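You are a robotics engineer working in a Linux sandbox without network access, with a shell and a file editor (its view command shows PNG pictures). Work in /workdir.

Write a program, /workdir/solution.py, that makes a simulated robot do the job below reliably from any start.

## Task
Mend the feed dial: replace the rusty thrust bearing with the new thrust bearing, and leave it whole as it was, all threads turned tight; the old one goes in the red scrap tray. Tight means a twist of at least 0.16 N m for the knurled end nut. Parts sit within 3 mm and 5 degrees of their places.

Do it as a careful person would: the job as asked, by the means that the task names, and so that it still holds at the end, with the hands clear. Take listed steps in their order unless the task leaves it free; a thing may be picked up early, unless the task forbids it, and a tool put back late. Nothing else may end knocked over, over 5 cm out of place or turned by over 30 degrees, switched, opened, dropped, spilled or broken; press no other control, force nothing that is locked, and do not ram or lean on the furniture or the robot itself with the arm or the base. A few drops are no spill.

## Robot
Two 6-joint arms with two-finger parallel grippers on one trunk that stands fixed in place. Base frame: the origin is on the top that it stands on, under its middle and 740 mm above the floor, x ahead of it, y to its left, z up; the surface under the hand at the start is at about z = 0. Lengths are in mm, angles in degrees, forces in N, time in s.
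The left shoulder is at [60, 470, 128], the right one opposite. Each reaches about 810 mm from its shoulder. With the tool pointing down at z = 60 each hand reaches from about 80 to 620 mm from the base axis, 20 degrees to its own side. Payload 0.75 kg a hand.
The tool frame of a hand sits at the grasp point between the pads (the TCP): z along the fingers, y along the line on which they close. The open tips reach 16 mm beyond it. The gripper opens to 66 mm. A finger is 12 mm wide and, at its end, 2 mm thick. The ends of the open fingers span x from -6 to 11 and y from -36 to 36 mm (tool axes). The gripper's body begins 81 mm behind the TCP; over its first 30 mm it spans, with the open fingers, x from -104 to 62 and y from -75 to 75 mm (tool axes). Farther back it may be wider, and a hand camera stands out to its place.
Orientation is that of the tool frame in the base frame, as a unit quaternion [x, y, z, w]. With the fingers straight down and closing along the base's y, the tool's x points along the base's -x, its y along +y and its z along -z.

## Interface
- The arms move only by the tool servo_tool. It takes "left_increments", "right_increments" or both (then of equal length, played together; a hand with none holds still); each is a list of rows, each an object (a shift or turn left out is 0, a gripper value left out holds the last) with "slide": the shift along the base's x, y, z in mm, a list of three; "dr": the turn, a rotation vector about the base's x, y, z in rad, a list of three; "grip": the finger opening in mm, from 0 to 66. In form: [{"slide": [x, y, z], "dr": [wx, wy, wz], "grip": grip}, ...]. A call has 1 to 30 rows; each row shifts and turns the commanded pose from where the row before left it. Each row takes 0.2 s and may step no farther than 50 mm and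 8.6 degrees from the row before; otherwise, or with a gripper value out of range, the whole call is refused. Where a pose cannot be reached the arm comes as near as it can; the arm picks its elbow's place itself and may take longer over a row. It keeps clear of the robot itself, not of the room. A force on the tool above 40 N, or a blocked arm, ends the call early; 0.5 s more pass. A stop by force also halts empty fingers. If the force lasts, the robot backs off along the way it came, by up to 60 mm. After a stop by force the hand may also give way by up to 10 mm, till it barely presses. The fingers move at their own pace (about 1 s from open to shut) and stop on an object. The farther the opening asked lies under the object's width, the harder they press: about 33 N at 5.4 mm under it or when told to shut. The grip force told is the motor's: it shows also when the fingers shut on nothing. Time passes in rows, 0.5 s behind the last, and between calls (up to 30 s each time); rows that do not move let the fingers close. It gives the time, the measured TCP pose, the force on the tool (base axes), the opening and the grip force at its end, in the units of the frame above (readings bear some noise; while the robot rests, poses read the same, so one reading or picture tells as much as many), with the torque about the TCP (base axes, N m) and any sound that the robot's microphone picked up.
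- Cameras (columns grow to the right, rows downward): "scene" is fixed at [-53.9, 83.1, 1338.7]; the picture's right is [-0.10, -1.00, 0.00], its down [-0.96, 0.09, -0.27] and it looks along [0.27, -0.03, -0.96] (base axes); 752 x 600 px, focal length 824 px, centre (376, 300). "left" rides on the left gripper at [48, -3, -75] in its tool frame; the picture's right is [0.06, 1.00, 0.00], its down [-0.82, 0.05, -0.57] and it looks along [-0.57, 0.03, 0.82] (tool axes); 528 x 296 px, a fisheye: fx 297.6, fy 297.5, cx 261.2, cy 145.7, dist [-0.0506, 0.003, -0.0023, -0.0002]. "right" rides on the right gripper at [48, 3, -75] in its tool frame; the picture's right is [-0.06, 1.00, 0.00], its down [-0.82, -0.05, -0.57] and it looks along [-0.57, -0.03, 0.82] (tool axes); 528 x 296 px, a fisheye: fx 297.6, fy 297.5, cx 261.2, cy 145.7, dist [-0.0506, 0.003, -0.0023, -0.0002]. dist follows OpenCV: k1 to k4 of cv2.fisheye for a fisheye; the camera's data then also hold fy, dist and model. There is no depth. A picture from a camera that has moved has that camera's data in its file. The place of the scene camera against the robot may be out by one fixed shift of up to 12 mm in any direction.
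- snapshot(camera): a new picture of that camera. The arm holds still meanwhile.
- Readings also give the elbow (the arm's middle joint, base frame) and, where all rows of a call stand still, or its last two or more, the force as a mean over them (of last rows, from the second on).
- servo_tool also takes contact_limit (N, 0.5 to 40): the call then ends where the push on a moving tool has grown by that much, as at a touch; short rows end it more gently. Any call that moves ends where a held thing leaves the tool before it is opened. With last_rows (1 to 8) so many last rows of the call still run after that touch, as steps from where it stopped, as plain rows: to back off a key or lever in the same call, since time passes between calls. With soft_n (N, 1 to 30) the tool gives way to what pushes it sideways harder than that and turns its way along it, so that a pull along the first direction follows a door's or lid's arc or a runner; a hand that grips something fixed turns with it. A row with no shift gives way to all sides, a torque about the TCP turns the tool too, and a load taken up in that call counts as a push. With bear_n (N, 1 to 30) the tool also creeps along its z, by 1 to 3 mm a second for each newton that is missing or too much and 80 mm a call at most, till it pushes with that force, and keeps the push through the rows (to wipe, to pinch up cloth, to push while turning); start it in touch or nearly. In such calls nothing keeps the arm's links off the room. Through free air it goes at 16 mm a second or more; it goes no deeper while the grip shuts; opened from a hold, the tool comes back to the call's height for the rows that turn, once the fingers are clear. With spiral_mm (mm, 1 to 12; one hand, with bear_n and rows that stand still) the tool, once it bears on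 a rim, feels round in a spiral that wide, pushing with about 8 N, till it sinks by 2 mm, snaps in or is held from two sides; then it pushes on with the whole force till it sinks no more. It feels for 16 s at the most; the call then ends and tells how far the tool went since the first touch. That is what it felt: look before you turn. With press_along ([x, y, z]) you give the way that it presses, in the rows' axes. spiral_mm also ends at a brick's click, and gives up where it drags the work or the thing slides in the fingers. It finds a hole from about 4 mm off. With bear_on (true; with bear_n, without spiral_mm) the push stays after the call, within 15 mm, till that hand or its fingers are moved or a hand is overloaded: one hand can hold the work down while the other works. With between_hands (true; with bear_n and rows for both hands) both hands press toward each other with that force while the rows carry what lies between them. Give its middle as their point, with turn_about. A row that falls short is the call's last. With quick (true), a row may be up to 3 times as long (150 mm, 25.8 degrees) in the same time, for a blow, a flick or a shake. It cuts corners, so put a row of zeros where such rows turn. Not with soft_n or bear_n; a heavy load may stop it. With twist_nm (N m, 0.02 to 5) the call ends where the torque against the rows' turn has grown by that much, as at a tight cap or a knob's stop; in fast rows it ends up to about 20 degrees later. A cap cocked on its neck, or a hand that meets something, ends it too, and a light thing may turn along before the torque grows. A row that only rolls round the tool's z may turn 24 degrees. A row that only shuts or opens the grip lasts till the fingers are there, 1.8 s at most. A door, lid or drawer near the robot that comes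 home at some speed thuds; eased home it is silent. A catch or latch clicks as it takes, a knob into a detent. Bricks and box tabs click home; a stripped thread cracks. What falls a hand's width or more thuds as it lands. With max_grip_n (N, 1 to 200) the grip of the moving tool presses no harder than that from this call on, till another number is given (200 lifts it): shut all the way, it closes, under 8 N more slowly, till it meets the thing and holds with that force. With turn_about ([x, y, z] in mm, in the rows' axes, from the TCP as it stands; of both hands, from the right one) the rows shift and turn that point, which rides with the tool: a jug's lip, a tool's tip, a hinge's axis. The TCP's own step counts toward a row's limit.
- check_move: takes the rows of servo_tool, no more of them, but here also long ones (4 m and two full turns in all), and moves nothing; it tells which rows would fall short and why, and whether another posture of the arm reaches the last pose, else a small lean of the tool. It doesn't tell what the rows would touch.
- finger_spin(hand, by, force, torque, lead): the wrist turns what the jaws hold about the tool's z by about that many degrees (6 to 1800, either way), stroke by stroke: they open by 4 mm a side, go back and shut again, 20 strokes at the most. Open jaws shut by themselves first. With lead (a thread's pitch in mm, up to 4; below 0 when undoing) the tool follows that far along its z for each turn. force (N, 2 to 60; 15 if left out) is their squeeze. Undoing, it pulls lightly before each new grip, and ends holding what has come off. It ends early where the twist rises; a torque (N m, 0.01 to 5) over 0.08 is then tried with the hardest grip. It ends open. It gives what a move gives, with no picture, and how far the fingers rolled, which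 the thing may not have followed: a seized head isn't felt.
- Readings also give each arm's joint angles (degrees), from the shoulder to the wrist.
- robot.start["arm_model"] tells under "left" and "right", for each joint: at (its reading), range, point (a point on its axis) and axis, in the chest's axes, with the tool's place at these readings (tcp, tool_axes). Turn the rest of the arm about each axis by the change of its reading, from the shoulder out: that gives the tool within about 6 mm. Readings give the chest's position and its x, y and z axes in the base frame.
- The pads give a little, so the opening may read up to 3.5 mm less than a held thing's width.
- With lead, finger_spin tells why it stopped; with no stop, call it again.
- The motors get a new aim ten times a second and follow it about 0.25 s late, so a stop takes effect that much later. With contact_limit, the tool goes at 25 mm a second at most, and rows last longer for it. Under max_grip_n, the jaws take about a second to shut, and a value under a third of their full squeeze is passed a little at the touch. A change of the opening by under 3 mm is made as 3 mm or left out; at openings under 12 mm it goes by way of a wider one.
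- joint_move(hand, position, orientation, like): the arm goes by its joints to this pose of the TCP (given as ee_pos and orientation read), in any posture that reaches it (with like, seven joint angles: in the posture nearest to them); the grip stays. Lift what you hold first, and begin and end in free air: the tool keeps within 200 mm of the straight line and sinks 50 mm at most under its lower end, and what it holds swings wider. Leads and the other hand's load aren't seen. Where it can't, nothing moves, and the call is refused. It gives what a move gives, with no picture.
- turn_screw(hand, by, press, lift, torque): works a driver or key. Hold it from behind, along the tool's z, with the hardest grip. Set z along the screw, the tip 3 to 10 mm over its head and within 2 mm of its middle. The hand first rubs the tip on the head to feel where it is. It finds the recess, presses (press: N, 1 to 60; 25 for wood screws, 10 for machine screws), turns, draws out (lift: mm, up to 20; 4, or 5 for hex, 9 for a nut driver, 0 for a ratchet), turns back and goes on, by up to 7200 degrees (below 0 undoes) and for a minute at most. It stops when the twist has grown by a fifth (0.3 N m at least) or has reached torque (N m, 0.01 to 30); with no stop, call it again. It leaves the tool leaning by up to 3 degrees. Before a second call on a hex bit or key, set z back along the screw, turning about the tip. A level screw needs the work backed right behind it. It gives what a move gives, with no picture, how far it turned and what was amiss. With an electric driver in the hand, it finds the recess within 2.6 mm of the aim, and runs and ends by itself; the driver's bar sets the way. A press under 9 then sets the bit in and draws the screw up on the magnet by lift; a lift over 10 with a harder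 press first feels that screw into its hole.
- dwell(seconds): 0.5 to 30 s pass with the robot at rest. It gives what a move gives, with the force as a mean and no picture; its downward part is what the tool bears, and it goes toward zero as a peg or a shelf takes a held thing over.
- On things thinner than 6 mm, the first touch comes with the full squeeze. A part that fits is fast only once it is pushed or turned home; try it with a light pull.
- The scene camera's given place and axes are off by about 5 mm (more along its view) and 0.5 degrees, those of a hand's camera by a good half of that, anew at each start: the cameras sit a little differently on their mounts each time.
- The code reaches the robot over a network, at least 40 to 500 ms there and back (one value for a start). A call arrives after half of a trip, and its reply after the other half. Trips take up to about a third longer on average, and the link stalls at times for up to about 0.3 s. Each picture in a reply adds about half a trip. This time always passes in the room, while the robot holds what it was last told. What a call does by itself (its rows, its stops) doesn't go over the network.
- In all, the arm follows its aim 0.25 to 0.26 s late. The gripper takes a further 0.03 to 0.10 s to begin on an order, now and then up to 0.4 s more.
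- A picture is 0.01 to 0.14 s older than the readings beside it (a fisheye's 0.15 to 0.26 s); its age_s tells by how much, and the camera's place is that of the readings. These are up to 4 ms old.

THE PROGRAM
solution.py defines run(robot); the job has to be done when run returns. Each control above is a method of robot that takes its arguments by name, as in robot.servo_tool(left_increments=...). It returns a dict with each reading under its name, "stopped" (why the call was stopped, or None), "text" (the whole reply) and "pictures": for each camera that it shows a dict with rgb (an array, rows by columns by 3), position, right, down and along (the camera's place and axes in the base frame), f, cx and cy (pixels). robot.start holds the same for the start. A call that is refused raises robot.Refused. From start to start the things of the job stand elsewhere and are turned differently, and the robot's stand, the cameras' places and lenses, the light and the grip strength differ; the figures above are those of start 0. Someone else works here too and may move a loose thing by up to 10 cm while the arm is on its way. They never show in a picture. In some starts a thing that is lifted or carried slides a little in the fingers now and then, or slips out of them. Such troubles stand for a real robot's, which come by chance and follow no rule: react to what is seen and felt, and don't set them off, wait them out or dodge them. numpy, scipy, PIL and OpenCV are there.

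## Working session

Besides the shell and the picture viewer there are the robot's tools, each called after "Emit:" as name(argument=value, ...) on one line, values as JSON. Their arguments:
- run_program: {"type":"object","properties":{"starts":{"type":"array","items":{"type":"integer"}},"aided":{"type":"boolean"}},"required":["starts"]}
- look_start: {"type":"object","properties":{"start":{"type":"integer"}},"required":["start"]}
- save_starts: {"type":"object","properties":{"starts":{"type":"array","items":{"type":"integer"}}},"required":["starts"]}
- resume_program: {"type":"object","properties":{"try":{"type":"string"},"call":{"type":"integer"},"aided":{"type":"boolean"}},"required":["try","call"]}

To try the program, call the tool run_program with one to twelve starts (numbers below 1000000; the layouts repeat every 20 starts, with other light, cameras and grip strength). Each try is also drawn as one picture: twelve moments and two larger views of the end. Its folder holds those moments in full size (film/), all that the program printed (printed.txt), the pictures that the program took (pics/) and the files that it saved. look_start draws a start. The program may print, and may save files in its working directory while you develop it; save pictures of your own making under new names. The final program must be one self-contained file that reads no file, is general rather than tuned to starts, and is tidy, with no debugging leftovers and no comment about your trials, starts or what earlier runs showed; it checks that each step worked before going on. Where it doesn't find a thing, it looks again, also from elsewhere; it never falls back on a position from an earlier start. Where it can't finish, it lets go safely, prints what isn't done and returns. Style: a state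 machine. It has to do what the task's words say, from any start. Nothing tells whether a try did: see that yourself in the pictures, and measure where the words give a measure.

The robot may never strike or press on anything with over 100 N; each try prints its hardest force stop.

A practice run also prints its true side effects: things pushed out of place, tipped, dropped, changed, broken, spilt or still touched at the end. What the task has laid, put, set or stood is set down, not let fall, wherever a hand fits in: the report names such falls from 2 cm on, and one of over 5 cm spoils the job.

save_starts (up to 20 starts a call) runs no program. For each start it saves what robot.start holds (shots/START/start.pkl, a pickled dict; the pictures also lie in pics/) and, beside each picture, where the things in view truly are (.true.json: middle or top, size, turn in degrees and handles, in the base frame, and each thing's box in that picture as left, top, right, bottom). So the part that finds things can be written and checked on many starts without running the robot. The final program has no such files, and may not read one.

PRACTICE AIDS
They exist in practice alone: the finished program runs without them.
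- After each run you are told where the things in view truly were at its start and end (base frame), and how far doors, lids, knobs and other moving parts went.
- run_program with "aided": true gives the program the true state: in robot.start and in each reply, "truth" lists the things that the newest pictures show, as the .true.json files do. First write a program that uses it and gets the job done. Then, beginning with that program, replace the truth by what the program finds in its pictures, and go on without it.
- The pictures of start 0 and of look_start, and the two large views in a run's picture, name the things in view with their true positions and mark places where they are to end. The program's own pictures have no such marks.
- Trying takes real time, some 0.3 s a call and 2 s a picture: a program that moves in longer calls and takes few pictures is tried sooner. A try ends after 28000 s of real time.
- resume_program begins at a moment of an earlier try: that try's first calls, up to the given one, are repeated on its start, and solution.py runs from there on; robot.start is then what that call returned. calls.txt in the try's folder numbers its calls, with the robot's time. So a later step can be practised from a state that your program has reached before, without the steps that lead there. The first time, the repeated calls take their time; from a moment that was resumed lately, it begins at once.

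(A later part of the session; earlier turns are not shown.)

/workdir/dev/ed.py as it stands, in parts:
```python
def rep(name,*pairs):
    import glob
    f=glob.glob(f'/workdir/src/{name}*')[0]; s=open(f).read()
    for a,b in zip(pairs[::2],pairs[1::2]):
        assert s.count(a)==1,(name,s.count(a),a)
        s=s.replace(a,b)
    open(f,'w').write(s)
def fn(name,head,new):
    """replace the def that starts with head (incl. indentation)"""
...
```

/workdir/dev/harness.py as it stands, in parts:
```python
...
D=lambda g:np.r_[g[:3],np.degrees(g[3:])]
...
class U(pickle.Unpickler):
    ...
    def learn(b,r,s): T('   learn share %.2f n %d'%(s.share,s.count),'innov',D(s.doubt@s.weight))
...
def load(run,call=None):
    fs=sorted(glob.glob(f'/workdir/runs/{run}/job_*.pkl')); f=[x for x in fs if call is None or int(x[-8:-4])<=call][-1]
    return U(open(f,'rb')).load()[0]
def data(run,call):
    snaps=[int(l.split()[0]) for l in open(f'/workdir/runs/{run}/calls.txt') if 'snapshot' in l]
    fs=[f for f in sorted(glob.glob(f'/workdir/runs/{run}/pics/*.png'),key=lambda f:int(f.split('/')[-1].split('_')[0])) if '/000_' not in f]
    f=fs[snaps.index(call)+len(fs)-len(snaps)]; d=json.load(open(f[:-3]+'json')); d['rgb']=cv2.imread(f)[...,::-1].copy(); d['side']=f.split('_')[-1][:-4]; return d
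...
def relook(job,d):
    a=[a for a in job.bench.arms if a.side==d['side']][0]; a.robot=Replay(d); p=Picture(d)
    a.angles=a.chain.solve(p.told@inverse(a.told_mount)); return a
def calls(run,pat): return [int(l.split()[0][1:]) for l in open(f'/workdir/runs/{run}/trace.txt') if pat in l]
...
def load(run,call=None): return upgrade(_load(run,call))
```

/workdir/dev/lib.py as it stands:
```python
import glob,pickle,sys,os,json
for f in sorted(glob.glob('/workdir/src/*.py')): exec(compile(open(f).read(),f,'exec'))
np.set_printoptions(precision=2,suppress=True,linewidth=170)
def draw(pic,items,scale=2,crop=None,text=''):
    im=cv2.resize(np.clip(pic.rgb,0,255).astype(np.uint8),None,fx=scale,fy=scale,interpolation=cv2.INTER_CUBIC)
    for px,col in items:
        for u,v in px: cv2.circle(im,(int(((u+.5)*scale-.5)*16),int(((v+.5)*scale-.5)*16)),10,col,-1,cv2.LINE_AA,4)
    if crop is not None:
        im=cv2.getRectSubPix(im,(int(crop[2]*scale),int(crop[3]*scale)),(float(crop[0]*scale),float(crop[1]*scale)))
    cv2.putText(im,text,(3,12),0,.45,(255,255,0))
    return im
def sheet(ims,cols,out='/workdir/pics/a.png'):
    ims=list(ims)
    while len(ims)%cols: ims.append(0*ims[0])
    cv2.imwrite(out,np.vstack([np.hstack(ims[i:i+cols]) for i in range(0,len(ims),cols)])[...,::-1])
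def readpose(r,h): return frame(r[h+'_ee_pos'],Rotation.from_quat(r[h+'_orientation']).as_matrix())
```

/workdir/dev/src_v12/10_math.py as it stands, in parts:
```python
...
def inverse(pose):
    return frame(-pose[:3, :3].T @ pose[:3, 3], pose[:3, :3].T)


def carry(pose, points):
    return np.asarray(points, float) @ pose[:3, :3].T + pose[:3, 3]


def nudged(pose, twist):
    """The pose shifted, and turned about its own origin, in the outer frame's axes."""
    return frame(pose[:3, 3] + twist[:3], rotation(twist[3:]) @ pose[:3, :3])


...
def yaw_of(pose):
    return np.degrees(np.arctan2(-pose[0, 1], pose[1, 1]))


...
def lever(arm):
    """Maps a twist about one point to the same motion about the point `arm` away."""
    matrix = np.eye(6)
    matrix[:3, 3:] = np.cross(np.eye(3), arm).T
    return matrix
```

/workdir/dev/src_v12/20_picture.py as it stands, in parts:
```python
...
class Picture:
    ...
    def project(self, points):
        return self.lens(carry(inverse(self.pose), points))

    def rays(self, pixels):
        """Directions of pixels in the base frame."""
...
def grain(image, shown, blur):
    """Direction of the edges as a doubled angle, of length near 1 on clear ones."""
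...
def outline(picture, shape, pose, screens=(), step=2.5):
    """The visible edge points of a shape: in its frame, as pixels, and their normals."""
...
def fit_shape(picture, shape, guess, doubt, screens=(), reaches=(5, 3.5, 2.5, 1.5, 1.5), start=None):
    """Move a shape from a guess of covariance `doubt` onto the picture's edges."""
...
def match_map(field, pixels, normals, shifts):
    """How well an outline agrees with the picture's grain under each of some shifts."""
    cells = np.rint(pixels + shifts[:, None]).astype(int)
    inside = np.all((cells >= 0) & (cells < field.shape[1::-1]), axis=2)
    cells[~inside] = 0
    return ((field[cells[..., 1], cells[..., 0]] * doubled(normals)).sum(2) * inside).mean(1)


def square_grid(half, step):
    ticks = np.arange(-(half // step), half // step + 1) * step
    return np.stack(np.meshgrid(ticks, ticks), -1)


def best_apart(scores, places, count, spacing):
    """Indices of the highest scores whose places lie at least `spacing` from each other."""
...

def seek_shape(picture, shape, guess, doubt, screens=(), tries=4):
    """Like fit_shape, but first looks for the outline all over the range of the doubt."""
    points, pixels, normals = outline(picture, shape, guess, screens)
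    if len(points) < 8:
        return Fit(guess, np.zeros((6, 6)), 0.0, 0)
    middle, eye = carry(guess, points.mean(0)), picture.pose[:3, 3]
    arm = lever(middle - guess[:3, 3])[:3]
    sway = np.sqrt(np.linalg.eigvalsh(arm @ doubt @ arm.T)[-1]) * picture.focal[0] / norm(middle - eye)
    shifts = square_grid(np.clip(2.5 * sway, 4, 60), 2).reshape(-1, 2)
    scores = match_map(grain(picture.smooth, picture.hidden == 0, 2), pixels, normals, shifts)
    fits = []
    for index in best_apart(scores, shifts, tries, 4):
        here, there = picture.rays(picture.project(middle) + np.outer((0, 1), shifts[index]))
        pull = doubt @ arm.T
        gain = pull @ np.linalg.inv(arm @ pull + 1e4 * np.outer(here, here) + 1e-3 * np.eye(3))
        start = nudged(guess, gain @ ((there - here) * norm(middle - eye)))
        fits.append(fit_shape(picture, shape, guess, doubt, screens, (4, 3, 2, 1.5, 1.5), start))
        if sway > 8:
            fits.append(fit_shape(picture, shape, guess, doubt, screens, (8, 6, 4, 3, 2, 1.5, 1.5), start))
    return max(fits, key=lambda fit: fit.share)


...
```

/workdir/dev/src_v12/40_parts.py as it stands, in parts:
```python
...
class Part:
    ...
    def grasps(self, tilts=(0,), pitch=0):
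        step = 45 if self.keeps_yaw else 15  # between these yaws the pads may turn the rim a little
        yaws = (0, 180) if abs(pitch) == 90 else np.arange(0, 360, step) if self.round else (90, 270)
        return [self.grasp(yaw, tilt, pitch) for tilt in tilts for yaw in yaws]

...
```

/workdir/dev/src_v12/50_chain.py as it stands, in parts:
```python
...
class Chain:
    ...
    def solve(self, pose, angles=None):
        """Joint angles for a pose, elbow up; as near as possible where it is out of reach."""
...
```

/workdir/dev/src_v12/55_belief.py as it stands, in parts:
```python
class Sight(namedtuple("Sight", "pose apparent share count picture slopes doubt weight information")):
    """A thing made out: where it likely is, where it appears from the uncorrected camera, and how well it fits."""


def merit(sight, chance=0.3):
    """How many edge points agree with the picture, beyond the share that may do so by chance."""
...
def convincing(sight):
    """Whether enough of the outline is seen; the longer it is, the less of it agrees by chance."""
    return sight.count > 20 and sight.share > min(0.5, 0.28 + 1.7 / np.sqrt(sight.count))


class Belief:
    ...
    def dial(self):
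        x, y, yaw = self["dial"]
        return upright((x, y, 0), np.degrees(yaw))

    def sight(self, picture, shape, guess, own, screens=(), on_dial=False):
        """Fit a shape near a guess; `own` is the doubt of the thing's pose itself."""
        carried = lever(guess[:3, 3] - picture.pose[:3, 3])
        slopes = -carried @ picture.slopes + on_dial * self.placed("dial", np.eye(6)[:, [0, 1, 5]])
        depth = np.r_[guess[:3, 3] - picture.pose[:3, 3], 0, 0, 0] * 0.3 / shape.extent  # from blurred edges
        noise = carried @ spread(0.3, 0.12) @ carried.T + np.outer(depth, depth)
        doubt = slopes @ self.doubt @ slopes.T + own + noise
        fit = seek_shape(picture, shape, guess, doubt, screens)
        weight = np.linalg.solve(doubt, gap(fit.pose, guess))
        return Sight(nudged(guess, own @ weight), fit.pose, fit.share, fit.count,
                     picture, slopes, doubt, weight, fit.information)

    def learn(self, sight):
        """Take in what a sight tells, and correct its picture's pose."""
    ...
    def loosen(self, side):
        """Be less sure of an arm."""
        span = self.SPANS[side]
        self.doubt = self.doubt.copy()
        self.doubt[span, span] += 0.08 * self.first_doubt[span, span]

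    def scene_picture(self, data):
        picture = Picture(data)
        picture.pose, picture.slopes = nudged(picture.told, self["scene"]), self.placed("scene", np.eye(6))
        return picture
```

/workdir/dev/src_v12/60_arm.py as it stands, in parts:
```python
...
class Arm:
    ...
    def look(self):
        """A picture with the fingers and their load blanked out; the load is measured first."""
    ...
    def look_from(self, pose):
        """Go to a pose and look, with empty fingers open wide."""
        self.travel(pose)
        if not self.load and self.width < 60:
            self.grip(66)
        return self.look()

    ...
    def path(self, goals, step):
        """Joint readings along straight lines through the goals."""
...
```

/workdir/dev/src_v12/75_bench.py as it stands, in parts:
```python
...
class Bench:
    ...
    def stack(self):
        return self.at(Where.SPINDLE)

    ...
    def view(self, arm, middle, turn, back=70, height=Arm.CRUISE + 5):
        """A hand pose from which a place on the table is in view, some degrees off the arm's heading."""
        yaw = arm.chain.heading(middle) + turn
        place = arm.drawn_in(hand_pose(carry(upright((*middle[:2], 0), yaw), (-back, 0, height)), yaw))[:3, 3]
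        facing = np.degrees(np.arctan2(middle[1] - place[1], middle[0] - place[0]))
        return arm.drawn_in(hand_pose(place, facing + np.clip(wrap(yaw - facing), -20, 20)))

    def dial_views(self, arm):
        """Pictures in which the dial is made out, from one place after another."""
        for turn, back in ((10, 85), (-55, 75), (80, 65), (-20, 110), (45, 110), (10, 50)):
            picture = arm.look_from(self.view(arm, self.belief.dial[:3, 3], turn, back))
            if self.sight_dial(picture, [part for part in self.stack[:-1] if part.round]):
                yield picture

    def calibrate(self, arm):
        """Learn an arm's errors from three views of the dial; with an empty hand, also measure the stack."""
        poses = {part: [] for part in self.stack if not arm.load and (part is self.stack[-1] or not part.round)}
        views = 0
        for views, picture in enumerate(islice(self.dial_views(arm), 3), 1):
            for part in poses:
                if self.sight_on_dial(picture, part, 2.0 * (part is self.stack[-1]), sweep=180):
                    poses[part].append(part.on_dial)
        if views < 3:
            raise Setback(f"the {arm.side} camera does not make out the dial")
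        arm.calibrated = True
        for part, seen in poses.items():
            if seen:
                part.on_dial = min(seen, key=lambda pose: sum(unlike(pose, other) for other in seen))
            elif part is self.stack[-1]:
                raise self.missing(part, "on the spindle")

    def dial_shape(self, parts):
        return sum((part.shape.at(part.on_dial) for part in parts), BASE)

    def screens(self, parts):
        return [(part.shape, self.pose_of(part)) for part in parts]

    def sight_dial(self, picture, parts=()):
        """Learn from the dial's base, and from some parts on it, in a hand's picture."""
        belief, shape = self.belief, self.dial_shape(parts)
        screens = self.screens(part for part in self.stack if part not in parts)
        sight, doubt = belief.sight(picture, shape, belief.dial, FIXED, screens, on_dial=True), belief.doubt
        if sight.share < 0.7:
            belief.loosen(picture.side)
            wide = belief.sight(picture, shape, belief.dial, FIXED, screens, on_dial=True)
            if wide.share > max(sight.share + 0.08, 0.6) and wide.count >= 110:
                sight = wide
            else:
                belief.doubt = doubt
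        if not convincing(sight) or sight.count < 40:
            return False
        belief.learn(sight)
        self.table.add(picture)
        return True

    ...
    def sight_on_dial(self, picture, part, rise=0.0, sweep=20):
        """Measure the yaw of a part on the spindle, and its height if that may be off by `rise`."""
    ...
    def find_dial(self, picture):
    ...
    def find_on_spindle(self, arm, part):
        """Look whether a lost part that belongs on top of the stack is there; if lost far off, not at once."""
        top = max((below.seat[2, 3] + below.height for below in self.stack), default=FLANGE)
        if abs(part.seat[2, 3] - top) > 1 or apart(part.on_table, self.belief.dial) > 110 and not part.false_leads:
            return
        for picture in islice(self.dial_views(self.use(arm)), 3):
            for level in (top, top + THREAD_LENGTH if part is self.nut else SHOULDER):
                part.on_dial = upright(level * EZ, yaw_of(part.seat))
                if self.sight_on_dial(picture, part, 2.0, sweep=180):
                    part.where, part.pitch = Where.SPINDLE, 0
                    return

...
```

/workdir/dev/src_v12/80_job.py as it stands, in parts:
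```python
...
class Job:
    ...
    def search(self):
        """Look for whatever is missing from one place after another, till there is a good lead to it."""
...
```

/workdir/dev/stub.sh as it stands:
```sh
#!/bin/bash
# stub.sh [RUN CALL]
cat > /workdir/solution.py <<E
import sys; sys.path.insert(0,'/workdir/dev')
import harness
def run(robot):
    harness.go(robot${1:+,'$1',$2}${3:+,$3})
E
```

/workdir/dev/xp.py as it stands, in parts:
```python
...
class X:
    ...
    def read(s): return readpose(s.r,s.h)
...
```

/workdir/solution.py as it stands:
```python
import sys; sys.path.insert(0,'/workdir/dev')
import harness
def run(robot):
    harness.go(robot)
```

View /workdir/pics/a.png

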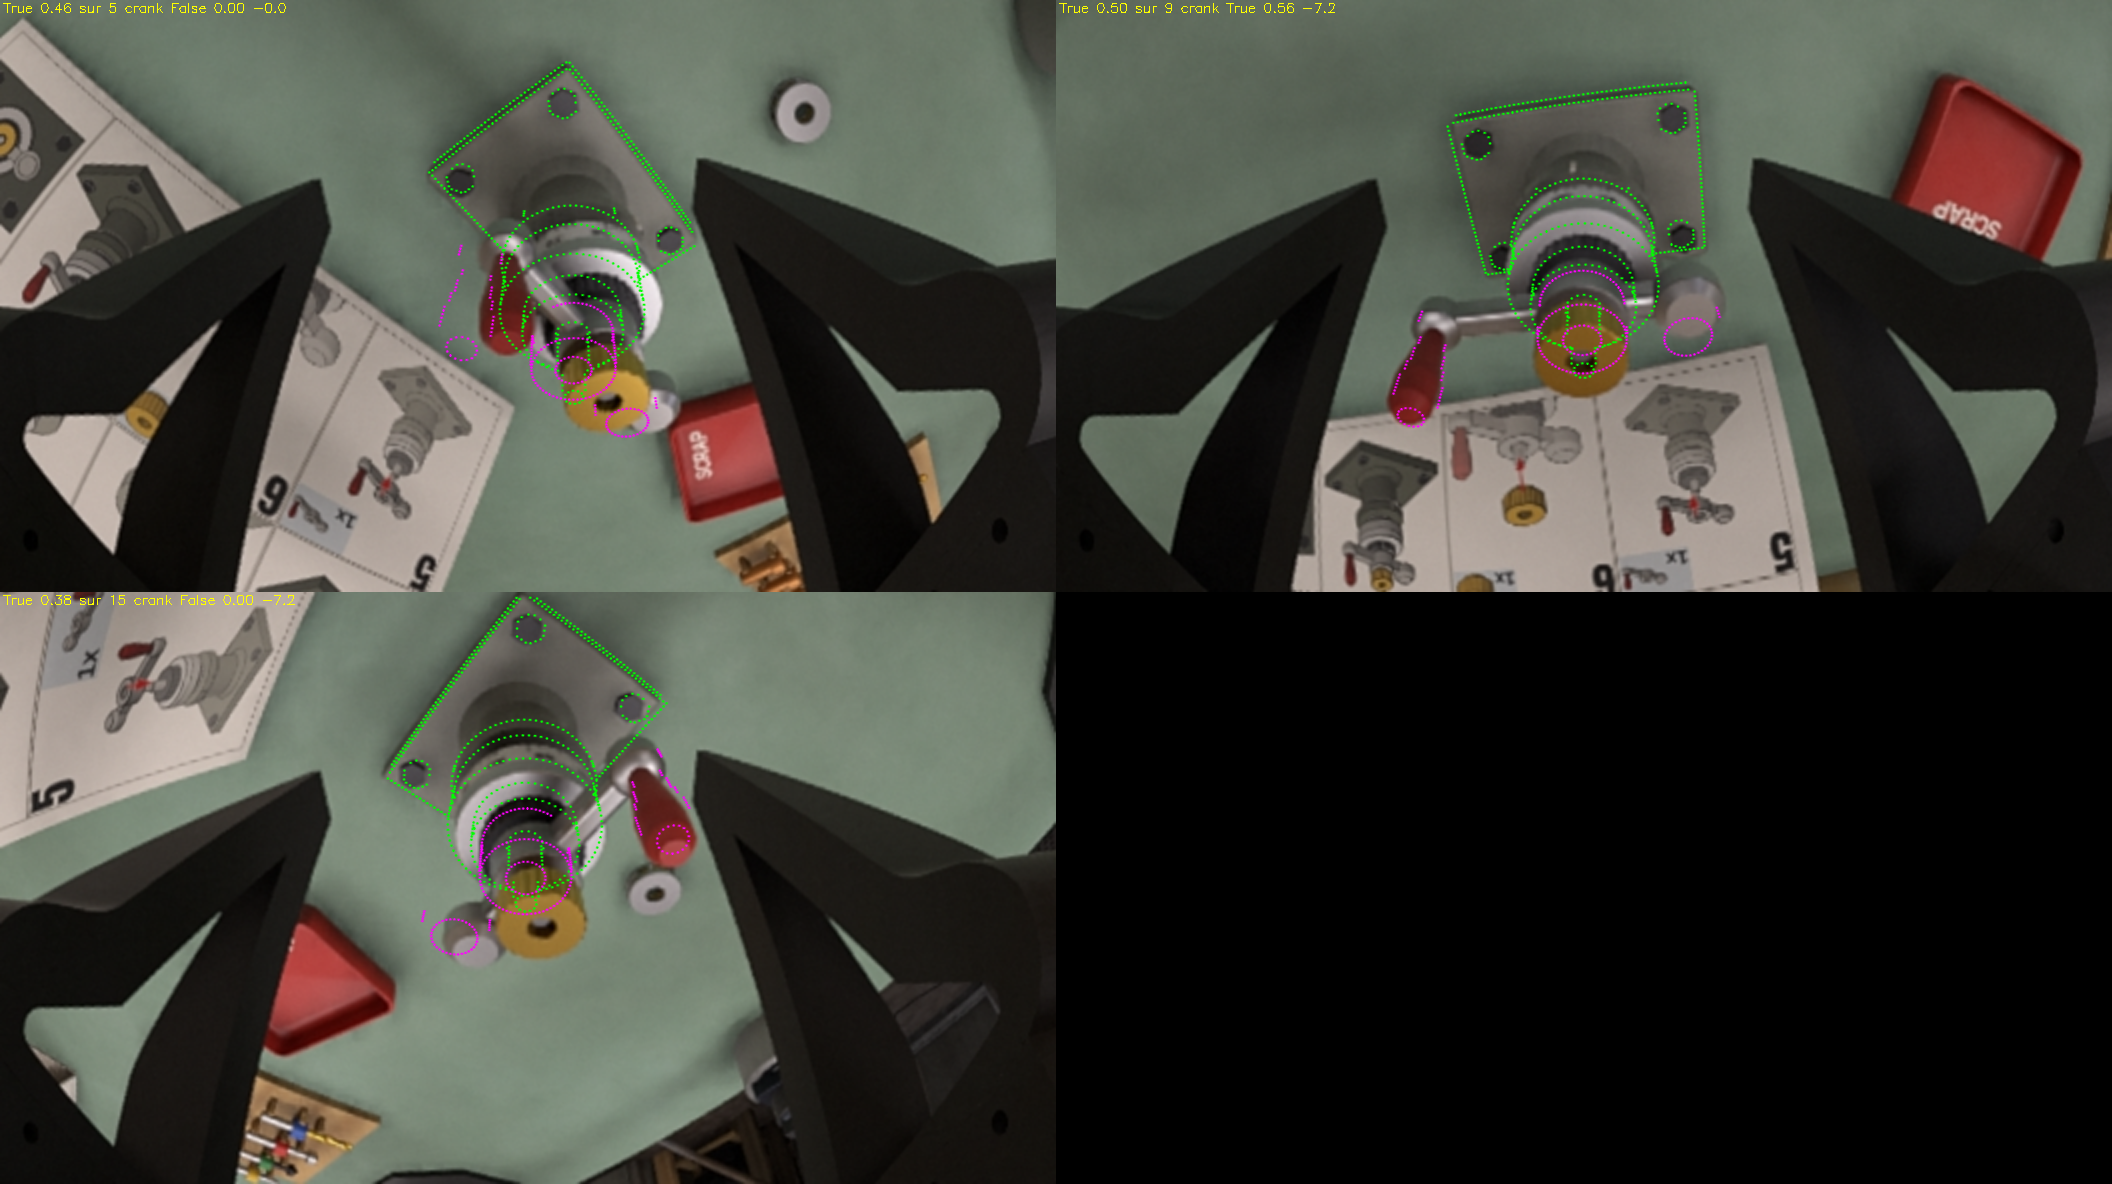

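```bash
cd /workdir && cat > dev/t76.py <<'E'
import glob,re,numpy as np
allv=[]
for f in sorted(glob.glob('/workdir/runs/0[345]*/trace.txt')):
    L=open(f).read().split('\n')
    for i,l in enumerate(L):
        if 'calibrated' in l:
            n=int(l.split()[0][1:]); seen={}
            for m in L[max(0,i-60):i]:
                k=int(m.split()[0][1:]) if m.startswith('#') else -1
                r=re.search(r'learn share (\S+) n (\d+)',m)
                if r and n-9<=k<=n and k not in seen: seen[k]=(float(r.group(1)),int(r.group(2)))
            v=list(seen.values())[-3:]
            allv+= [x[0] for x in v]
            if v and min(x[0] for x in v)<.57: print(f.split('/')[-2],n,l.split()[2],v)
print(len(allv),np.percentile(allv,[1,2,5,10,25,50]))
E
python dev/t76.py
```

```text
033_start126 14 right [(0.53, 479), (0.7, 458), (0.62, 433)]
033_start133 437 right [(0.76, 136), (0.75, 123), (0.54, 176)]
033_start138 506 right [(0.62, 369), (0.71, 365), (0.53, 373)]
038_start312 723 right [(0.64, 433), (0.75, 449), (0.56, 424)]
042_start310 422 right [(0.71, 411), (0.73, 397), (0.56, 433)]
054_start305 231 right [(0.71, 362), (0.72, 345), (0.56, 358)]
057_start351 14 right [(0.48, 463), (0.75, 452), (0.62, 426)]
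720 [0.57 0.58 0.61 0.63 0.67 0.72]
```

```bash
cd /workdir && cat dev/ed.py && cat > dev/t77.py <<'E'
"""survey with perturbed arm errors"""
import sys; sys.path.insert(0,'/workdir/dev')
from harness import *
from multiprocessing import Pool
class Fake:
    class Refused(Exception): pass
def survey(arg):
    run,seed=arg; cv2.setNumThreads(1)
    n=run.split('start')[1]
    r=Fake(); r.start=pickle.load(open(f'/workdir/shots/{n}/start.pkl','rb'))
    snaps=[int(l.split()[0]) for l in open(f'/workdir/runs/{run}/calls.txt') if 'snapshot' in l]
    job=Job(r); b=job.bench
    assert b.find_dial(b.belief.scene_picture(data(run,snaps[0])))
    s0,d0=b.belief.state.copy(),b.belief.doubt.copy()
    last=[None]; learn=b.belief.learn
    def L(s): last[0]=s; learn(s)
    b.belief.learn=L; res=[]
    for k in range(4):
        b.belief.state=s0.copy(); b.belief.doubt=d0.copy(); b.crank.on_dial=b.crank.seat; b.nut.on_dial=b.nut.seat
        b.belief.state[:42]+=(k>0)*np.random.default_rng(seed*10+k).normal(size=42)*np.sqrt(np.diag(b.belief.first_doubt))[:42]
        out=[]
        for c in snaps[1:4]:
            d=data(run,c); a=relook(job,d); p=a.look(); last[0]=None
            ok=b.sight_dial(p,[q for q in b.stack[:-1] if q.round]); out.append(last[0].share if last[0] else 0)
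            if ok:
                b.sight_on_dial(p,b.crank,0,sweep=20); b.sight_on_dial(p,b.nut,2)
        res.append(out+[yaw_of(b.crank.on_dial)])
    return run,np.array(res)
runs=[r.split('/')[-1] for p in ('056_start3*','051_start32[89]','051_start33[0-5]') for r in sorted(glob.glob('/workdir/runs/'+p))]
with Pool(os.cpu_count()) as P_:
    A=[]
    for run,res in P_.imap(survey,[(r,i) for i,r in enumerate(runs)]):
        A.append(res)
        for k,x in enumerate(res):
            if x[:3].min()<.55: print(run,k,x)
A=np.vstack(A); print('good',(A[:,:3]>.55).mean(0),len(A))
E
nproc; time OMP_NUM_THREADS=1 python dev/t77.py
```

```text
def rep(name,*pairs):
    import glob
    f=glob.glob(f'/workdir/src/{name}*')[0]; s=open(f).read()
    for a,b in zip(pairs[::2],pairs[1::2]):
        assert s.count(a)==1,(name,s.count(a),a)
        s=s.replace(a,b)
    open(f,'w').write(s)
def fn(name,head,new):
    """replace the def that starts with head (incl. indentation)"""
    import glob,re
    f=glob.glob(f'/workdir/src/{name}*')[0]; L=open(f).read().split('\n')
    i=[k for k,l in enumerate(L) if l.strip().startswith('def '+head+'(')]; assert len(i)==1,(head,i); i=i[0]
    ind=len(L[i])-len(L[i].lstrip()); j=i+1
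    while j<len(L) and (not L[j].strip() or len(L[j])-len(L[j].lstrip())>ind): j+=1
    while not L[j-1].strip(): j-=1
    L[i:j]=new.strip('\n').split('\n') if new.strip() else []
    if not new.strip() and i<len(L) and not L[i].strip(): del L[i]
    open(f,'w').write('\n'.join(L))
2
056_start345 1 [ 0.  0.  0. -0.]
056_start346 1 [ 0.    0.    0.37 -0.  ]
056_start347 1 [ 0.53  0.77  0.73 -0.41]
056_start347 2 [ 0.    0.    0.48 -1.16]
056_start349 1 [ 0.44  0.73  0.62 -0.12]
056_start349 3 [ 0.45  0.73  0.59 -0.51]
056_start350 1 [ 0.53  0.78  0.69 -0.2 ]
056_start350 3 [ 0.5   0.    0.44 -0.  ]
056_start351 0 [ 0.46  0.5   0.38 -7.16]
056_start351 2 [  0.36   0.49   0.38 -15.6 ]
056_start351 3 [ 0.36  0.5   0.44 -0.  ]
056_start353 1 [ 0.    0.    0.52 -2.67]
056_start353 3 [ 0.51  0.43  0.4  -0.  ]
056_start355 2 [ 0.4  0.   0.  -0. ]
056_start355 3 [ 0.    0.36  0.   -0.  ]
051_start328 2 [ 0.55  0.64  0.57 -0.94]
051_start329 3 [ 0.37  0.    0.43 -0.  ]
051_start330 1 [ 0.44  0.77  0.71 -0.59]
051_start330 2 [ 0.58  0.45  0.38 -0.  ]
051_start330 3 [ 0.51  0.77  0.65 -0.16]
051_start331 3 [ 0.38  0.75  0.62 -0.04]
051_start335 3 [ 0.42  0.38  0.   -0.  ]
good [0.74 0.82 0.82] 80
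real	3m20.515s
user	6m25.398s
sys	0m3.256s
```

```bash
cd /workdir && python - <<'E'
import sys; sys.path.insert(0,'dev')
from ed import *
fn('20','seek_shape','''
def seek_shape(picture, shape, guess, doubt, screens=(), start=None):
    """Like fit_shape, but first looks for the outline all over the range of the doubt."""
    pose = guess if start is None else start
    points, pixels, normals = outline(picture, shape, pose, screens)
    if len(points) < 8:
        return Fit(guess, np.zeros((6, 6)), 0.0, 0)
    middle, eye = carry(pose, points.mean(0)), picture.pose[:3, 3]
    arm = lever(middle - pose[:3, 3])[:3]
    sway = np.sqrt(np.linalg.eigvalsh(arm @ doubt @ arm.T)[-1]) * picture.focal[0] / norm(middle - eye)
    shifts = square_grid(np.clip(2.5 * sway, 4, 60), 2).reshape(-1, 2)
    scores = match_map(grain(picture.smooth, picture.hidden == 0, 2), pixels, normals, shifts)
    fits = []
    for index in best_apart(scores, shifts, 4, 4):
        here, there = picture.rays(picture.project(middle) + np.outer((0, 1), shifts[index]))
        pull = doubt @ arm.T
        gain = pull @ np.linalg.inv(arm @ pull + 1e4 * np.outer(here, here) + 1e-3 * np.eye(3))
        start = nudged(pose, gain @ ((there - here) * norm(middle - eye)))
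        fits.append(fit_shape(picture, shape, guess, doubt, screens, (4, 3, 2, 1.5, 1.5), start))
        if sway > 8:
            fits.append(fit_shape(picture, shape, guess, doubt, screens, (8, 6, 4, 3, 2, 1.5, 1.5), start))
    return max(fits, key=lambda fit: fit.share)
''')
rep('55','''own, screens=(), on_dial=False):
        """Fit a shape near a guess; `own` is the doubt of the thing's pose itself."""''','''own, screens=(), on_dial=False, retries=0):
        """Fit a shape near a guess; `own` is the doubt of the thing's pose itself. Retries set out from elsewhere."""''',
'''        fit = seek_shape(picture, shape, guess, doubt, screens)
''','''        fit = seek_shape(picture, shape, guess, doubt, screens)
        for draw in np.random.default_rng(0).normal(size=(retries, 6)):
            if fit.share < 0.6:
                start = nudged(guess, np.linalg.cholesky(doubt) @ draw)
                fit = max(fit, seek_shape(picture, shape, guess, doubt, screens, start), key=merit)
''')
rep('75','def sight_dial(self, picture, parts=()):','def sight_dial(self, picture, parts=(), retries=0):',
'wide = belief.sight(picture, shape, belief.dial, FIXED, screens, on_dial=True)','wide = belief.sight(picture, shape, belief.dial, FIXED, screens, True, retries)')
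E
sed -i 's/if q.round\]); out/if q.round],30); out/' dev/t77.py; time OMP_NUM_THREADS=1 python dev/t77.py
```

```text
056_start345 1 [ 0.  0.  0. -0.]
056_start347 2 [ 0.    0.    0.48 -1.16]
056_start351 0 [ 0.46  0.67  0.61 -0.79]
056_start351 2 [0.36 0.62 0.44 0.06]
056_start351 3 [ 0.36  0.5   0.44 -0.  ]
056_start353 1 [ 0.    0.    0.52 -2.67]
056_start353 3 [ 0.51  0.43  0.4  -0.  ]
051_start328 2 [ 0.55  0.64  0.57 -0.94]
051_start330 1 [ 0.44  0.77  0.71 -0.59]
051_start330 2 [ 0.58  0.45  0.38 -0.  ]
051_start330 3 [ 0.51  0.77  0.65 -0.16]
051_start331 3 [ 0.38  0.75  0.62 -0.04]
051_start335 3 [ 0.42  0.38  0.   -0.  ]
good [0.85 0.91 0.9 ] 80
real	8m27.372s
user	15m4.283s
sys	0m7.859s
```

```bash
cd /workdir && cat > dev/t78.py <<'E'
import sys; sys.path.insert(0,'/workdir/dev')
from harness import *
class Fake:
    class Refused(Exception): pass
run='056_start351'
job=load('057_start351',660); b=job.bench; print('state',np.degrees(b.belief['right'][:12]),b.belief['right'][12:15])
a=relook(job,data(run,8)); a.width=66; p=a.look(); parts=b.stack[:3]
s=b.belief.sight(p,b.dial_shape(parts),b.belief.dial,FIXED,b.screens(b.stack[3:]),True); print(s.share,s.count); rel=inverse(p.pose)@s.apparent
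r=Fake(); r.start=pickle.load(open(f'/workdir/shots/351/start.pkl','rb'))
job=Job(r); b=job.bench; b.find_dial(b.belief.scene_picture(data(run,5)))
a=relook(job,data(run,8)); p=a.look(); parts=b.stack[:3]
s=b.belief.sight(p,b.dial_shape(parts),b.belief.dial,FIXED,b.screens(b.stack[3:]),True)
g=gap(p.pose@rel,b.belief.dial); print('true',D(g),'sigma',D(np.sqrt(np.diag(s.doubt))),g@np.linalg.solve(s.doubt,g)); print('found',s.share,D(gap(s.apparent,b.belief.dial)))
import time
for draw in np.random.default_rng(0).normal(size=(30,6)):
    t=time.time(); tw=np.linalg.cholesky(s.doubt)@draw
    f=seek_shape(p,b.dial_shape(parts),b.belief.dial,s.doubt,b.screens(b.stack[3:]),nudged(b.belief.dial,tw)); print(D(tw),'%.2f'%f.share,D(gap(f.pose,b.belief.dial)),'%.2f'%(time.time()-t))
E
python dev/t78.py
```

```text
state [-1.25  0.61 -0.23  1.92  1.12  4.34  0.   -0.03  0.05  0.12  0.01  0.  ] [ 5.45 -7.3   3.11]
0.6520435214042664 421
true [-12.69  18.21   3.35   0.27  -2.22   4.94] sigma [26.73 26.64 19.4   3.51  3.42  3.25] 5.775811814689139
found 0.45673713088035583 [-13.75  18.95  -0.31   1.05   2.79   5.14]
[ 3.36 -3.33 10.2   0.46 -1.64  1.27] 0.59 [-12.64  18.02   3.48   0.1   -2.27   4.75] 0.52
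[34.86 27.13  5.02  0.97 -4.97  1.44] 0.45 [-13.43  18.65   0.66   0.23   1.46   4.87] 0.50
[-62.15  -9.28 -37.71  -4.18   6.74   1.62] 0.47 [-12.53  23.05  -4.22   0.41  -1.89   4.89] 0.52
[11.   28.35  9.15  5.21 -1.98  0.71] 0.38 [-11.36  20.33  -2.43   2.09   1.38   5.09] 0.49
[24.15  3.84 -5.25 -1.32 -3.08  1.3 ] 0.42 [-13.    19.36  -0.21   1.47   0.     4.92] 0.48
[-26.99  -7.07 -11.09  -0.52   3.67   0.91] 0.43 [-13.07  19.47  -0.72   1.61   0.43   4.94] 0.54
[-17.48  -4.42   7.3    2.23  -0.09   4.53] 0.59 [-12.65  18.     3.6    0.13  -2.28   4.75] 0.55
[35.98 22.79 19.71  2.84 -2.28  4.15] 0.42 [-11.55  18.8    0.83   0.51   2.11   5.18] 0.50
[48.16 37.66 28.63  3.45 -6.46  2.48] 0.45 [-13.31  18.45   1.46   0.2    0.83   4.98] 0.50
[-34.44   8.6    1.53   1.94   1.66  -0.39] 0.59 [-12.65  18.     3.62   0.15  -2.28   4.73] 0.52
[-11.67 -31.77  15.87  -2.74   0.56  -0.96] 0.37 [-14.3   12.62  31.58   3.52  -1.15   4.25] 0.58
[42.33 37.48 31.7   2.16 -6.35  3.52] 0.44 [-13.3   18.36   1.71   0.22   0.87   5.05] 0.51
[ 26.84 -14.95  31.39  -1.46  -5.72   3.44] 0.42 [-14.39  13.32  24.12   0.49  -0.65   4.9 ] 0.52
[ 1.31 53.34 19.67  5.25 -1.86 -1.19] 0.59 [-12.65  18.02   3.45   0.09  -2.27   4.74] 0.52
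[-34.15  14.87   5.98   3.67   2.3    5.58] 0.59 [-12.65  18.     3.61   0.14  -2.28   4.74] 0.52
[-7.68 41.46  3.81  3.04  0.72  4.43] 0.47 [-12.53  23.05  -4.15   0.44  -1.89   4.88] 0.47
[  4.3  -15.34 -25.5   -5.03   1.12   3.2 ] 0.44 [-13.16  19.36  -0.57   1.41   0.68   4.94] 0.49
[ -4.39 -28.82   4.37  -4.31  -1.44   3.06] 0.59 [-12.64  18.01   3.61   0.14  -2.28   4.73] 0.55
[-60.15   6.93 -21.48  -0.45   6.78   2.24] 0.35 [-13.77  24.43 -13.91   1.48  -0.9    2.13] 0.51
[ 18.56 -19.14  21.64   0.57  -1.35   1.09] 0.43 [-13.73  17.71   6.92   1.87   1.18   4.92] 0.58
[21.05 23.63 13.39  0.91 -3.4  -0.91] 0.46 [-13.7   19.03  -0.5    1.06   2.77   5.1 ] 0.49
[-38.03   4.76 -16.73  -2.05   2.5    3.67] 0.59 [-12.65  18.01   3.61   0.14  -2.27   4.75] 0.53
[ 9.59 35.71 12.93  5.65  1.03  1.63] 0.40 [-11.4   19.89  -1.68   1.6    1.7    5.03] 0.49
[-63.23  29.17  -0.41   3.36   6.83   2.62] 0.58 [-12.66  18.     3.64   0.16  -2.27   4.74] 0.48
[  8.54  -9.07 -31.72  -2.93  -0.47   3.51] 0.35 [-10.04  24.12 -21.02   1.18   0.36   4.89] 0.46
[ -7.72   1.79 -15.09  -1.49   1.31  -3.58] 0.34 [-14.25  23.76 -14.34   1.11  -0.6    1.07] 0.48
[  8.04  -2.37 -18.14  -4.84   0.05   0.52] 0.47 [-12.53  23.05  -4.2    0.45  -1.88   4.89] 0.49
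[-14.17  -7.07  24.08   0.73   0.21  -4.09] 0.36 [-13.84  13.71  25.89   3.08   0.39   3.99] 0.58
[44.04 26.86 35.91  4.73 -4.57 -0.38] 0.38 [-11.48  19.84  -1.85   1.64   2.91   5.09] 0.51
[ 16.39  -3.14 -21.1   -0.07  -3.07  -0.34] 0.39 [-11.48  26.45 -16.04   3.82  -1.65   4.65] 0.48
```

```bash
cd /workdir && python - <<'E'
import sys; sys.path.insert(0,'dev')
from ed import *
rep('55','if fit.share < 0.6:','if fit.share < Sight.GOOD:',
'''and how well it fits."""
''','''and how well it fits."""

    GOOD = 0.55  # a share that the dial's base plate does not give without the stack
''')
fn('75','sight_dial','''
    def sight_dial(self, picture, parts=(), retries=0):
        """Learn from the dial's base, and from some parts on it, in a hand's picture; tell how well they fit."""
        belief, shape = self.belief, self.dial_shape(parts)
        screens = self.screens(part for part in self.stack if part not in parts)
        sight, doubt = belief.sight(picture, shape, belief.dial, FIXED, screens, True, retries), belief.doubt
        if sight.share < 0.7:
            belief.loosen(picture.side)
            wide = belief.sight(picture, shape, belief.dial, FIXED, screens, True, retries)
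            if wide.share > max(sight.share + 0.08, Sight.GOOD if retries else 0.6) and wide.count >= 110:
                sight = wide
            else:
                belief.doubt = doubt
        if not convincing(sight) or sight.count < 40:
            return 0.0
        belief.learn(sight)
        self.table.add(picture)
        return sight.share
''')
fn('75','dial_views','''
    def dial_views(self, arm):
        """Pictures in which the dial is made out, from one place after another till it has fitted well in three."""
        good = 0
        for turn, back in ((10, 85), (-55, 75), (80, 65), (-20, 110), (45, 110), (10, 50)):
            picture = arm.look_from(self.view(arm, self.belief.dial[:3, 3], turn, back))
            share = self.sight_dial(picture, [part for part in self.stack[:-1] if part.round], 16)
            if share:
                yield picture
            good += share > Sight.GOOD
            if good == 3:
                return
''')
rep('75','enumerate(islice(self.dial_views(arm), 3), 1)','enumerate(self.dial_views(arm), 1)',
'islice(self.dial_views(self.use(arm)), 3)','self.dial_views(self.use(arm))',
"from three views of the dial; with","from several views of the dial; with")
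E
sed -i 's/,30); out/,16); out/' dev/t77.py; time OMP_NUM_THREADS=1 python dev/t77.py
```

```text
056_start345 1 [0.51 0.76 0.68 0.21]
056_start347 2 [0.   0.48 0.6  0.16]
056_start349 3 [0.53 0.72 0.64 0.08]
056_start351 2 [ 0.42  0.75  0.67 -0.08]
056_start353 1 [ 0.54  0.5   0.44 -0.  ]
056_start353 3 [ 0.51  0.5   0.39 -0.  ]
051_start329 3 [0.47 0.77 0.63 0.3 ]
051_start330 2 [ 0.58  0.48  0.69 -0.87]
good [0.91 0.95 0.97] 80
real	5m18.134s
user	10m6.593s
sys	0m4.993s
```

```bash
cd /workdir && cat > dev/t79.py <<'E'
import glob,re,sys,numpy as np
name=sys.argv[1]
w=lambda a:(a+180)%360-180
for f in sorted(glob.glob('/workdir/runs/05[2-9]*/trace.txt'))+sorted(glob.glob('/workdir/runs/06*/trace.txt')):
    L=open(f).read().split('\n'); out=[]; cur=''
    for l in L:
        if '====' in l: cur=l
        if name not in cur: continue
        m=re.search(r'load .* yaw (\S+) true \(\[.*\], (\S+), (\d+)\)',l) or re.search(r'on table .*\] (\S+) \(\[.*\], (\S+), (\d+)\)',l) or re.search(r'on dial .* yaw (\S+) \(\[.*\], (\S+), (\d+)\)',l)
        if m and name in l:
            e='%s%+.0f'%('L' if 'load' in l else 'T' if 'table' in l else 'D',w(float(m.group(2))+90-float(m.group(1))))
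            if not out or out[-1][0]!=e[0]: out.append(e)
        if 'seize' in l: out.append('(g%s w%s)'%(re.search(r'yaw (\S+)',l).group(1),re.search(r' w (\S+)',l).group(1)))
    print(f.split('/')[-2],' '.join(out))
E
python dev/t79.py 'lock ring'; python dev/t79.py crank
```

```text
052_start329 D+0 (g60 w37.0) L-0 T-0 (g80 w37.0) L-0 D-1
052_start330 D+0 (g60 w37.1) L+0 T+0 (g140 w37.3) L-0 D+0
052_start335 D+0 (g-60 w37.2) L+4 T+4 (g-60 w37.2) L+3 D+4
052_start336 D+0 (g60 w37.2) L+5 T+5 (g20 w37.0) L+6 D+10
052_start339 D+0 (g45 w36.0) L-0 T-0 (g81 w36.2) L+0 D-0
053_start330 D+0 (g67 w36.9) L+0 T-0 (g98 w36.2) L+0 D-0
053_start335 D+0 (g-68 w36.9) L+0 T+0 (g-60 w36.9) L+0 D+0
053_start336 D+0 (g45 w36.2) L-0 T+0 (g20 w36.0) L+0 D-0
053_start340 D+0 (g45 w36.2) L-0 T+0 (g160 w36.2) L-1 D-0
053_start341 D+0 (g45 w36.3) L+1 T-0 (g20 w36.3) L-0 D+0
053_start342 D+0 (g45 w36.0) L-0 T-0 (g80 w36.0) L-0 D+0
053_start343 D+0 (g45 w36.1) L-0 T+0 (g60 w36.1) L-1 D-1
053_start344 D+0 (g67 w36.9) L-0 T-1 (g81 w36.3) L-4 D-4
054_start300 D-1 (g45 w36.3) L-1 T-1 (g40 w36.0) L-1 D-0
054_start301 D+0 (g45 w36.1) L-0 T+0 (g20 w36.1) L+0 D+0
054_start303 D+0 (g45 w36.1) L-0 T-1 (g60 w36.1) D-43 T-47 (g-175 w36.4) L-46 T-46 (g-26 w37.2) L-50 D-53
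054_start305 D+0 (g46 w36.1) (g-87 w36.7) L+38 D+39
054_start306 D+0 (g45 w36.0) L+0 T+1 (g79 w36.3) L+0 D-1
054_start307 D+0 (g45 w36.0) L-0 T-1 (g40 w36.0) L+0 D-0
054_start311 D+0 (g45 w36.3) L-0 T-0 (g80 w36.0) L-1 D+0
054_start313 D+0 (g45 w36.2) L-0 T-0 (g20 w36.2) L+0 D-0
055_start306 T-1 (g79 w36.3) L+0 D-0
057_start350 D+0 (g91 w37.2) L+4 T+4 (g101 w37.0) L+4 D+5
057_start351 D+0 (g45 w36.0) L-0 T-0 (g80 w36.4) L-0 D-0
052_start329 D-0 (g90 w29.6) D-0 (g88 w29.6) L+0 T+1 (g20 w29.6) L+1 D-0
052_start330 D+0 (g90 w29.5) L-0 T+0 (g80 w29.5) L-0 D+0
052_start335 D+0 (g-90 w29.4) L+0 T+0 (g-60 w29.4) L+0 D+0
052_start336 D-0 (g90 w29.5) L-0 T+0 (g39 w29.5) L-0 D+0
052_start339 D+0 (g90 w29.6) L+0 T+0 (g40 w29.6) L+0 D+0
053_start330 D-0 (g90 w29.5) L-0 T-0 (g81 w29.5) L-1 D-0
053_start335 D+0 (g-90 w29.4) L-0 T-0 (g-80 w29.4) L+0 D+0
053_start336 D-0 (g91 w29.5) L+0 T+0 (g39 w29.5) L-0 D+0
053_start340 D+0 (g90 w29.4) L-0 T-0 (g59 w29.4) L+1 D+0
053_start341 D-0 (g90 w29.5) L+1 T+0 (g42 w29.5) L+0 D-0
053_start342 D+0 (g90 w29.5) L+1 T+0 (g20 w29.5) L-0 D+0
053_start343 D-0 (g90 w29.4) L-0 T-0 (g80 w29.4) L-0 D-0
053_start344 D-0 (g90 w29.4) L+0 T+0 (g40 w29.4) L+0 D-0
054_start300 D+0 (g91 w29.4) L-0 T-0 (g61 w29.4) D+67 T+4 (g-112 w14.2) L-1 D-102 T-1 (g79 w14.2) L-2 T+0 (g3 w29.4) L-0 D-0
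054_start301 D-0 (g90 w29.6) L+0 T-0 (g40 w29.6) T+1 (g-96 w14.1) L+1 T+0 (g156 w29.6) L+0 D-0
054_start303 D+0 (g91 w29.4) L+0 T+0 (g80 w29.4) L+1 D+0
054_start305 D+0 (g91 w29.4) L-0 T+0 (g19 w29.4) D-88 T+1 (g-179 w29.4) L+0 T+0 (g40 w29.4) L-0 D+0
054_start306 D+0 (g90 w29.4) L+0 T+1 (g41 w29.4) L-0 D+0
054_start307 D+0 (g90 w29.6) L-0 T-0 (g40 w29.6) D+129 T+0 (g39 w29.6) L-0 D-0
054_start311 D+0 (g90 w29.4) L-0 T-0 (g40 w29.4) D-168 T-2 (g-169 w14.1) L-2 T+0 (g-99 w14.4) L+2 T+0 (g-74 w29.4) L+0 D-0
054_start313 D+0 (g90 w29.4) T+0 (g121 w29.4) L+0 D+0
055_start306 T+0 (g41 w29.4) L-0 D+0
057_start350 D-0 (g91 w29.5) L-1 T-0 (g80 w29.5) L-0 D-0
057_start351 D+0 (g90 w29.5) L-0 T+0 (g39 w29.5) L+1 D+0
```

```bash
cd /workdir && sed -i "s#runs/05\[2-9\]\*#runs/0[3-5]*#" dev/t79.py && for p in drum 'lock ring' 'rusty'; do echo $p; python dev/t79.py "$p" | awk '{print $3,$4,$5}' | grep '^(g' | sort -t g -k2 -n | uniq -c | awk '{printf "%s %s %s x%s; ", $2,$3,$4,$1}'; echo; done
```

```text
drum
(g-68 w54.9) L+0 x1; (g-61 w55.4) L-2 x1; (g-60 w55.5) L+0 x1; (g-14 w53.7) L-3 x1; (g44 w53.7) L+0 x2; (g45 w53.4)  x1; (g45 w53.4) (g135 x1; (g45 w53.4) L-0 x2; (g45 w53.4) L-1 x2; (g45 w53.5) L+0 x2; (g45 w53.5) L-0 x3; (g45 w53.5) L-1 x1; (g45 w53.6) L+0 x4; (g45 w53.6) L-0 x4; (g45 w53.7) D-55 x1; (g45 w53.7) L-0 x2; (g45 w53.8) L+0 x2; (g45 w53.8) L-0 x1; (g45 w53.9)  x1; (g45 w54.3) L+29 x1; (g46 w53.4) L-0 x1; (g59 w55.4) L+1 x1; (g59 w55.5) L+3 x1; (g60 w55.3) L-0 x2; (g60 w55.4) D+0 x1; (g60 w55.4) D-2 x1; (g60 w55.4) L+0 x6; (g60 w55.4) L+1 x1; (g60 w55.4) L+4 x2; (g60 w55.4) L-0 x2; (g60 w55.5) L+0 x3; (g60 w55.5) L+4 x1; (g60 w55.5) L-0 x2; (g60 w55.5) L-1 x2; (g60 w55.5) T+1 x1; (g60 w55.5) T-0 x1; (g60 w55.6) L+1 x1; (g61 w55.4) L-1 x1; (g67 w54.9) L+0 x2; (g90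 w55.4) L-1 x1; 
lock ring
(g-68 w36.9) L+0 x1; (g-61 w37.2) L+0 x1; (g-60 w37.2) L+4 x1; (g45 w36.0)  x1; (g45 w36.0) L+0 x1; (g45 w36.0) L-0 x8; (g45 w36.0) L-1 x1; (g45 w36.1) D-120 x1; (g45 w36.1) L+0 x1; (g45 w36.1) L-0 x4; (g45 w36.1) L-1 x2; (g45 w36.2) L+0 x1; (g45 w36.2) L-0 x6; (g45 w36.3) L+1 x1; (g45 w36.3) L-0 x2; (g45 w36.3) L-1 x1; (g46 w36.1) (g-87 x1; (g59 w37.1) L+0 x1; (g59 w37.2) L+0 x1; (g60 w37.0) L-0 x1; (g60 w37.0) L-1 x1; (g60 w37.1) D-124 x1; (g60 w37.1) L+0 x2; (g60 w37.1) L-0 x2; (g60 w37.1) L-1 x1; (g60 w37.2) L+0 x5; (g60 w37.2) L+5 x1; (g60 w37.2) L-0 x3; (g60 w37.2) L-3 x1; (g60 w37.2) L-5 x1; (g60 w37.2) L-6 x1; (g60 w37.3)  x1; (g60 w37.3) L+0 x1; (g61 w37.2) L-1 x1; (g61 w37.3) L+8 x1; (g61 w37.3) L-0 x1; (g61 w37.3) L-1 x2; (g67 w36.9) L+0 x1; (g67 w36.9) L-0 x1; (g79 w36.3) L+0 x1; (g91 w37.2) L+4 x1; (g104 w36.0) L-136 x1; 
rusty
(g-61 w33.2) L+0 x1; (g-60 w33.2) L+0 x1; (g-60 w33.2) L+1 x1; (g45 w32.2) L+0 x1; (g45 w32.2) L-0 x1; (g45 w32.2) L-1 x1; (g45 w32.3) D+3 x1; (g45 w32.3) L+0 x1; (g45 w32.3) L+1 x1; (g45 w32.3) L-1 x1; (g45 w32.4) D+0 x1; (g45 w32.4) L+0 x1; (g45 w32.4) L-0 x6; (g45 w32.4) L-1 x1; (g45 w32.5) D-20 x1; (g45 w32.5) L-0 x1; (g45 w32.5) L-1 x1; (g45 w32.6) L-0 x1; (g59 w33.3) L+1 x1; (g59 w33.4) D-19 x1; (g60 w33.0) L+0 x1; (g60 w33.1) L+0 x2; (g60 w33.1) L-0 x1; (g60 w33.1) L-4 x1; (g60 w33.2) (g-75 x1; (g60 w33.2) D+67 x1; (g60 w33.2) L+0 x2; (g60 w33.2) L+1 x1; (g60 w33.2) L-0 x6; (g60 w33.3) D-21 x1; (g60 w33.3) L+0 x4; (g60 w33.3) L+1 x1; (g60 w33.3) L-0 x6; (g60 w33.3) L-6 x1; (g60 w33.4) L+0 x1; (g60 w33.4) L-1 x1; (g61 w33.0) L-0 x1; (g61 w33.2) D-1 x1; (g75 w32.4) L+0 x1; (g75 w32.6) L+0 x1; (g76 w32.3) L-2 x1; (g76 w32.6) L-1 x1; 
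```

```bash
cd /workdir && python - <<'E'
import sys; sys.path.insert(0,'dev')
from ed import *
rep('40','''        step = 45 if self.keeps_yaw else 15  # between these yaws the pads may turn the rim a little
        yaws = (0, 180) if abs(pitch) == 90 else np.arange(0, 360, step) if self.round else (90, 270)
''','''        step = 30 if self.keeps_yaw else 15  # a rim has twelve flats, and may turn if gripped between them
        yaws = (0, 180) if abs(pitch) == 90 else np.arange(15, 375, step) if self.round else (90, 270)
''')
E
dev/stub.sh
```

```text
(no output)
```

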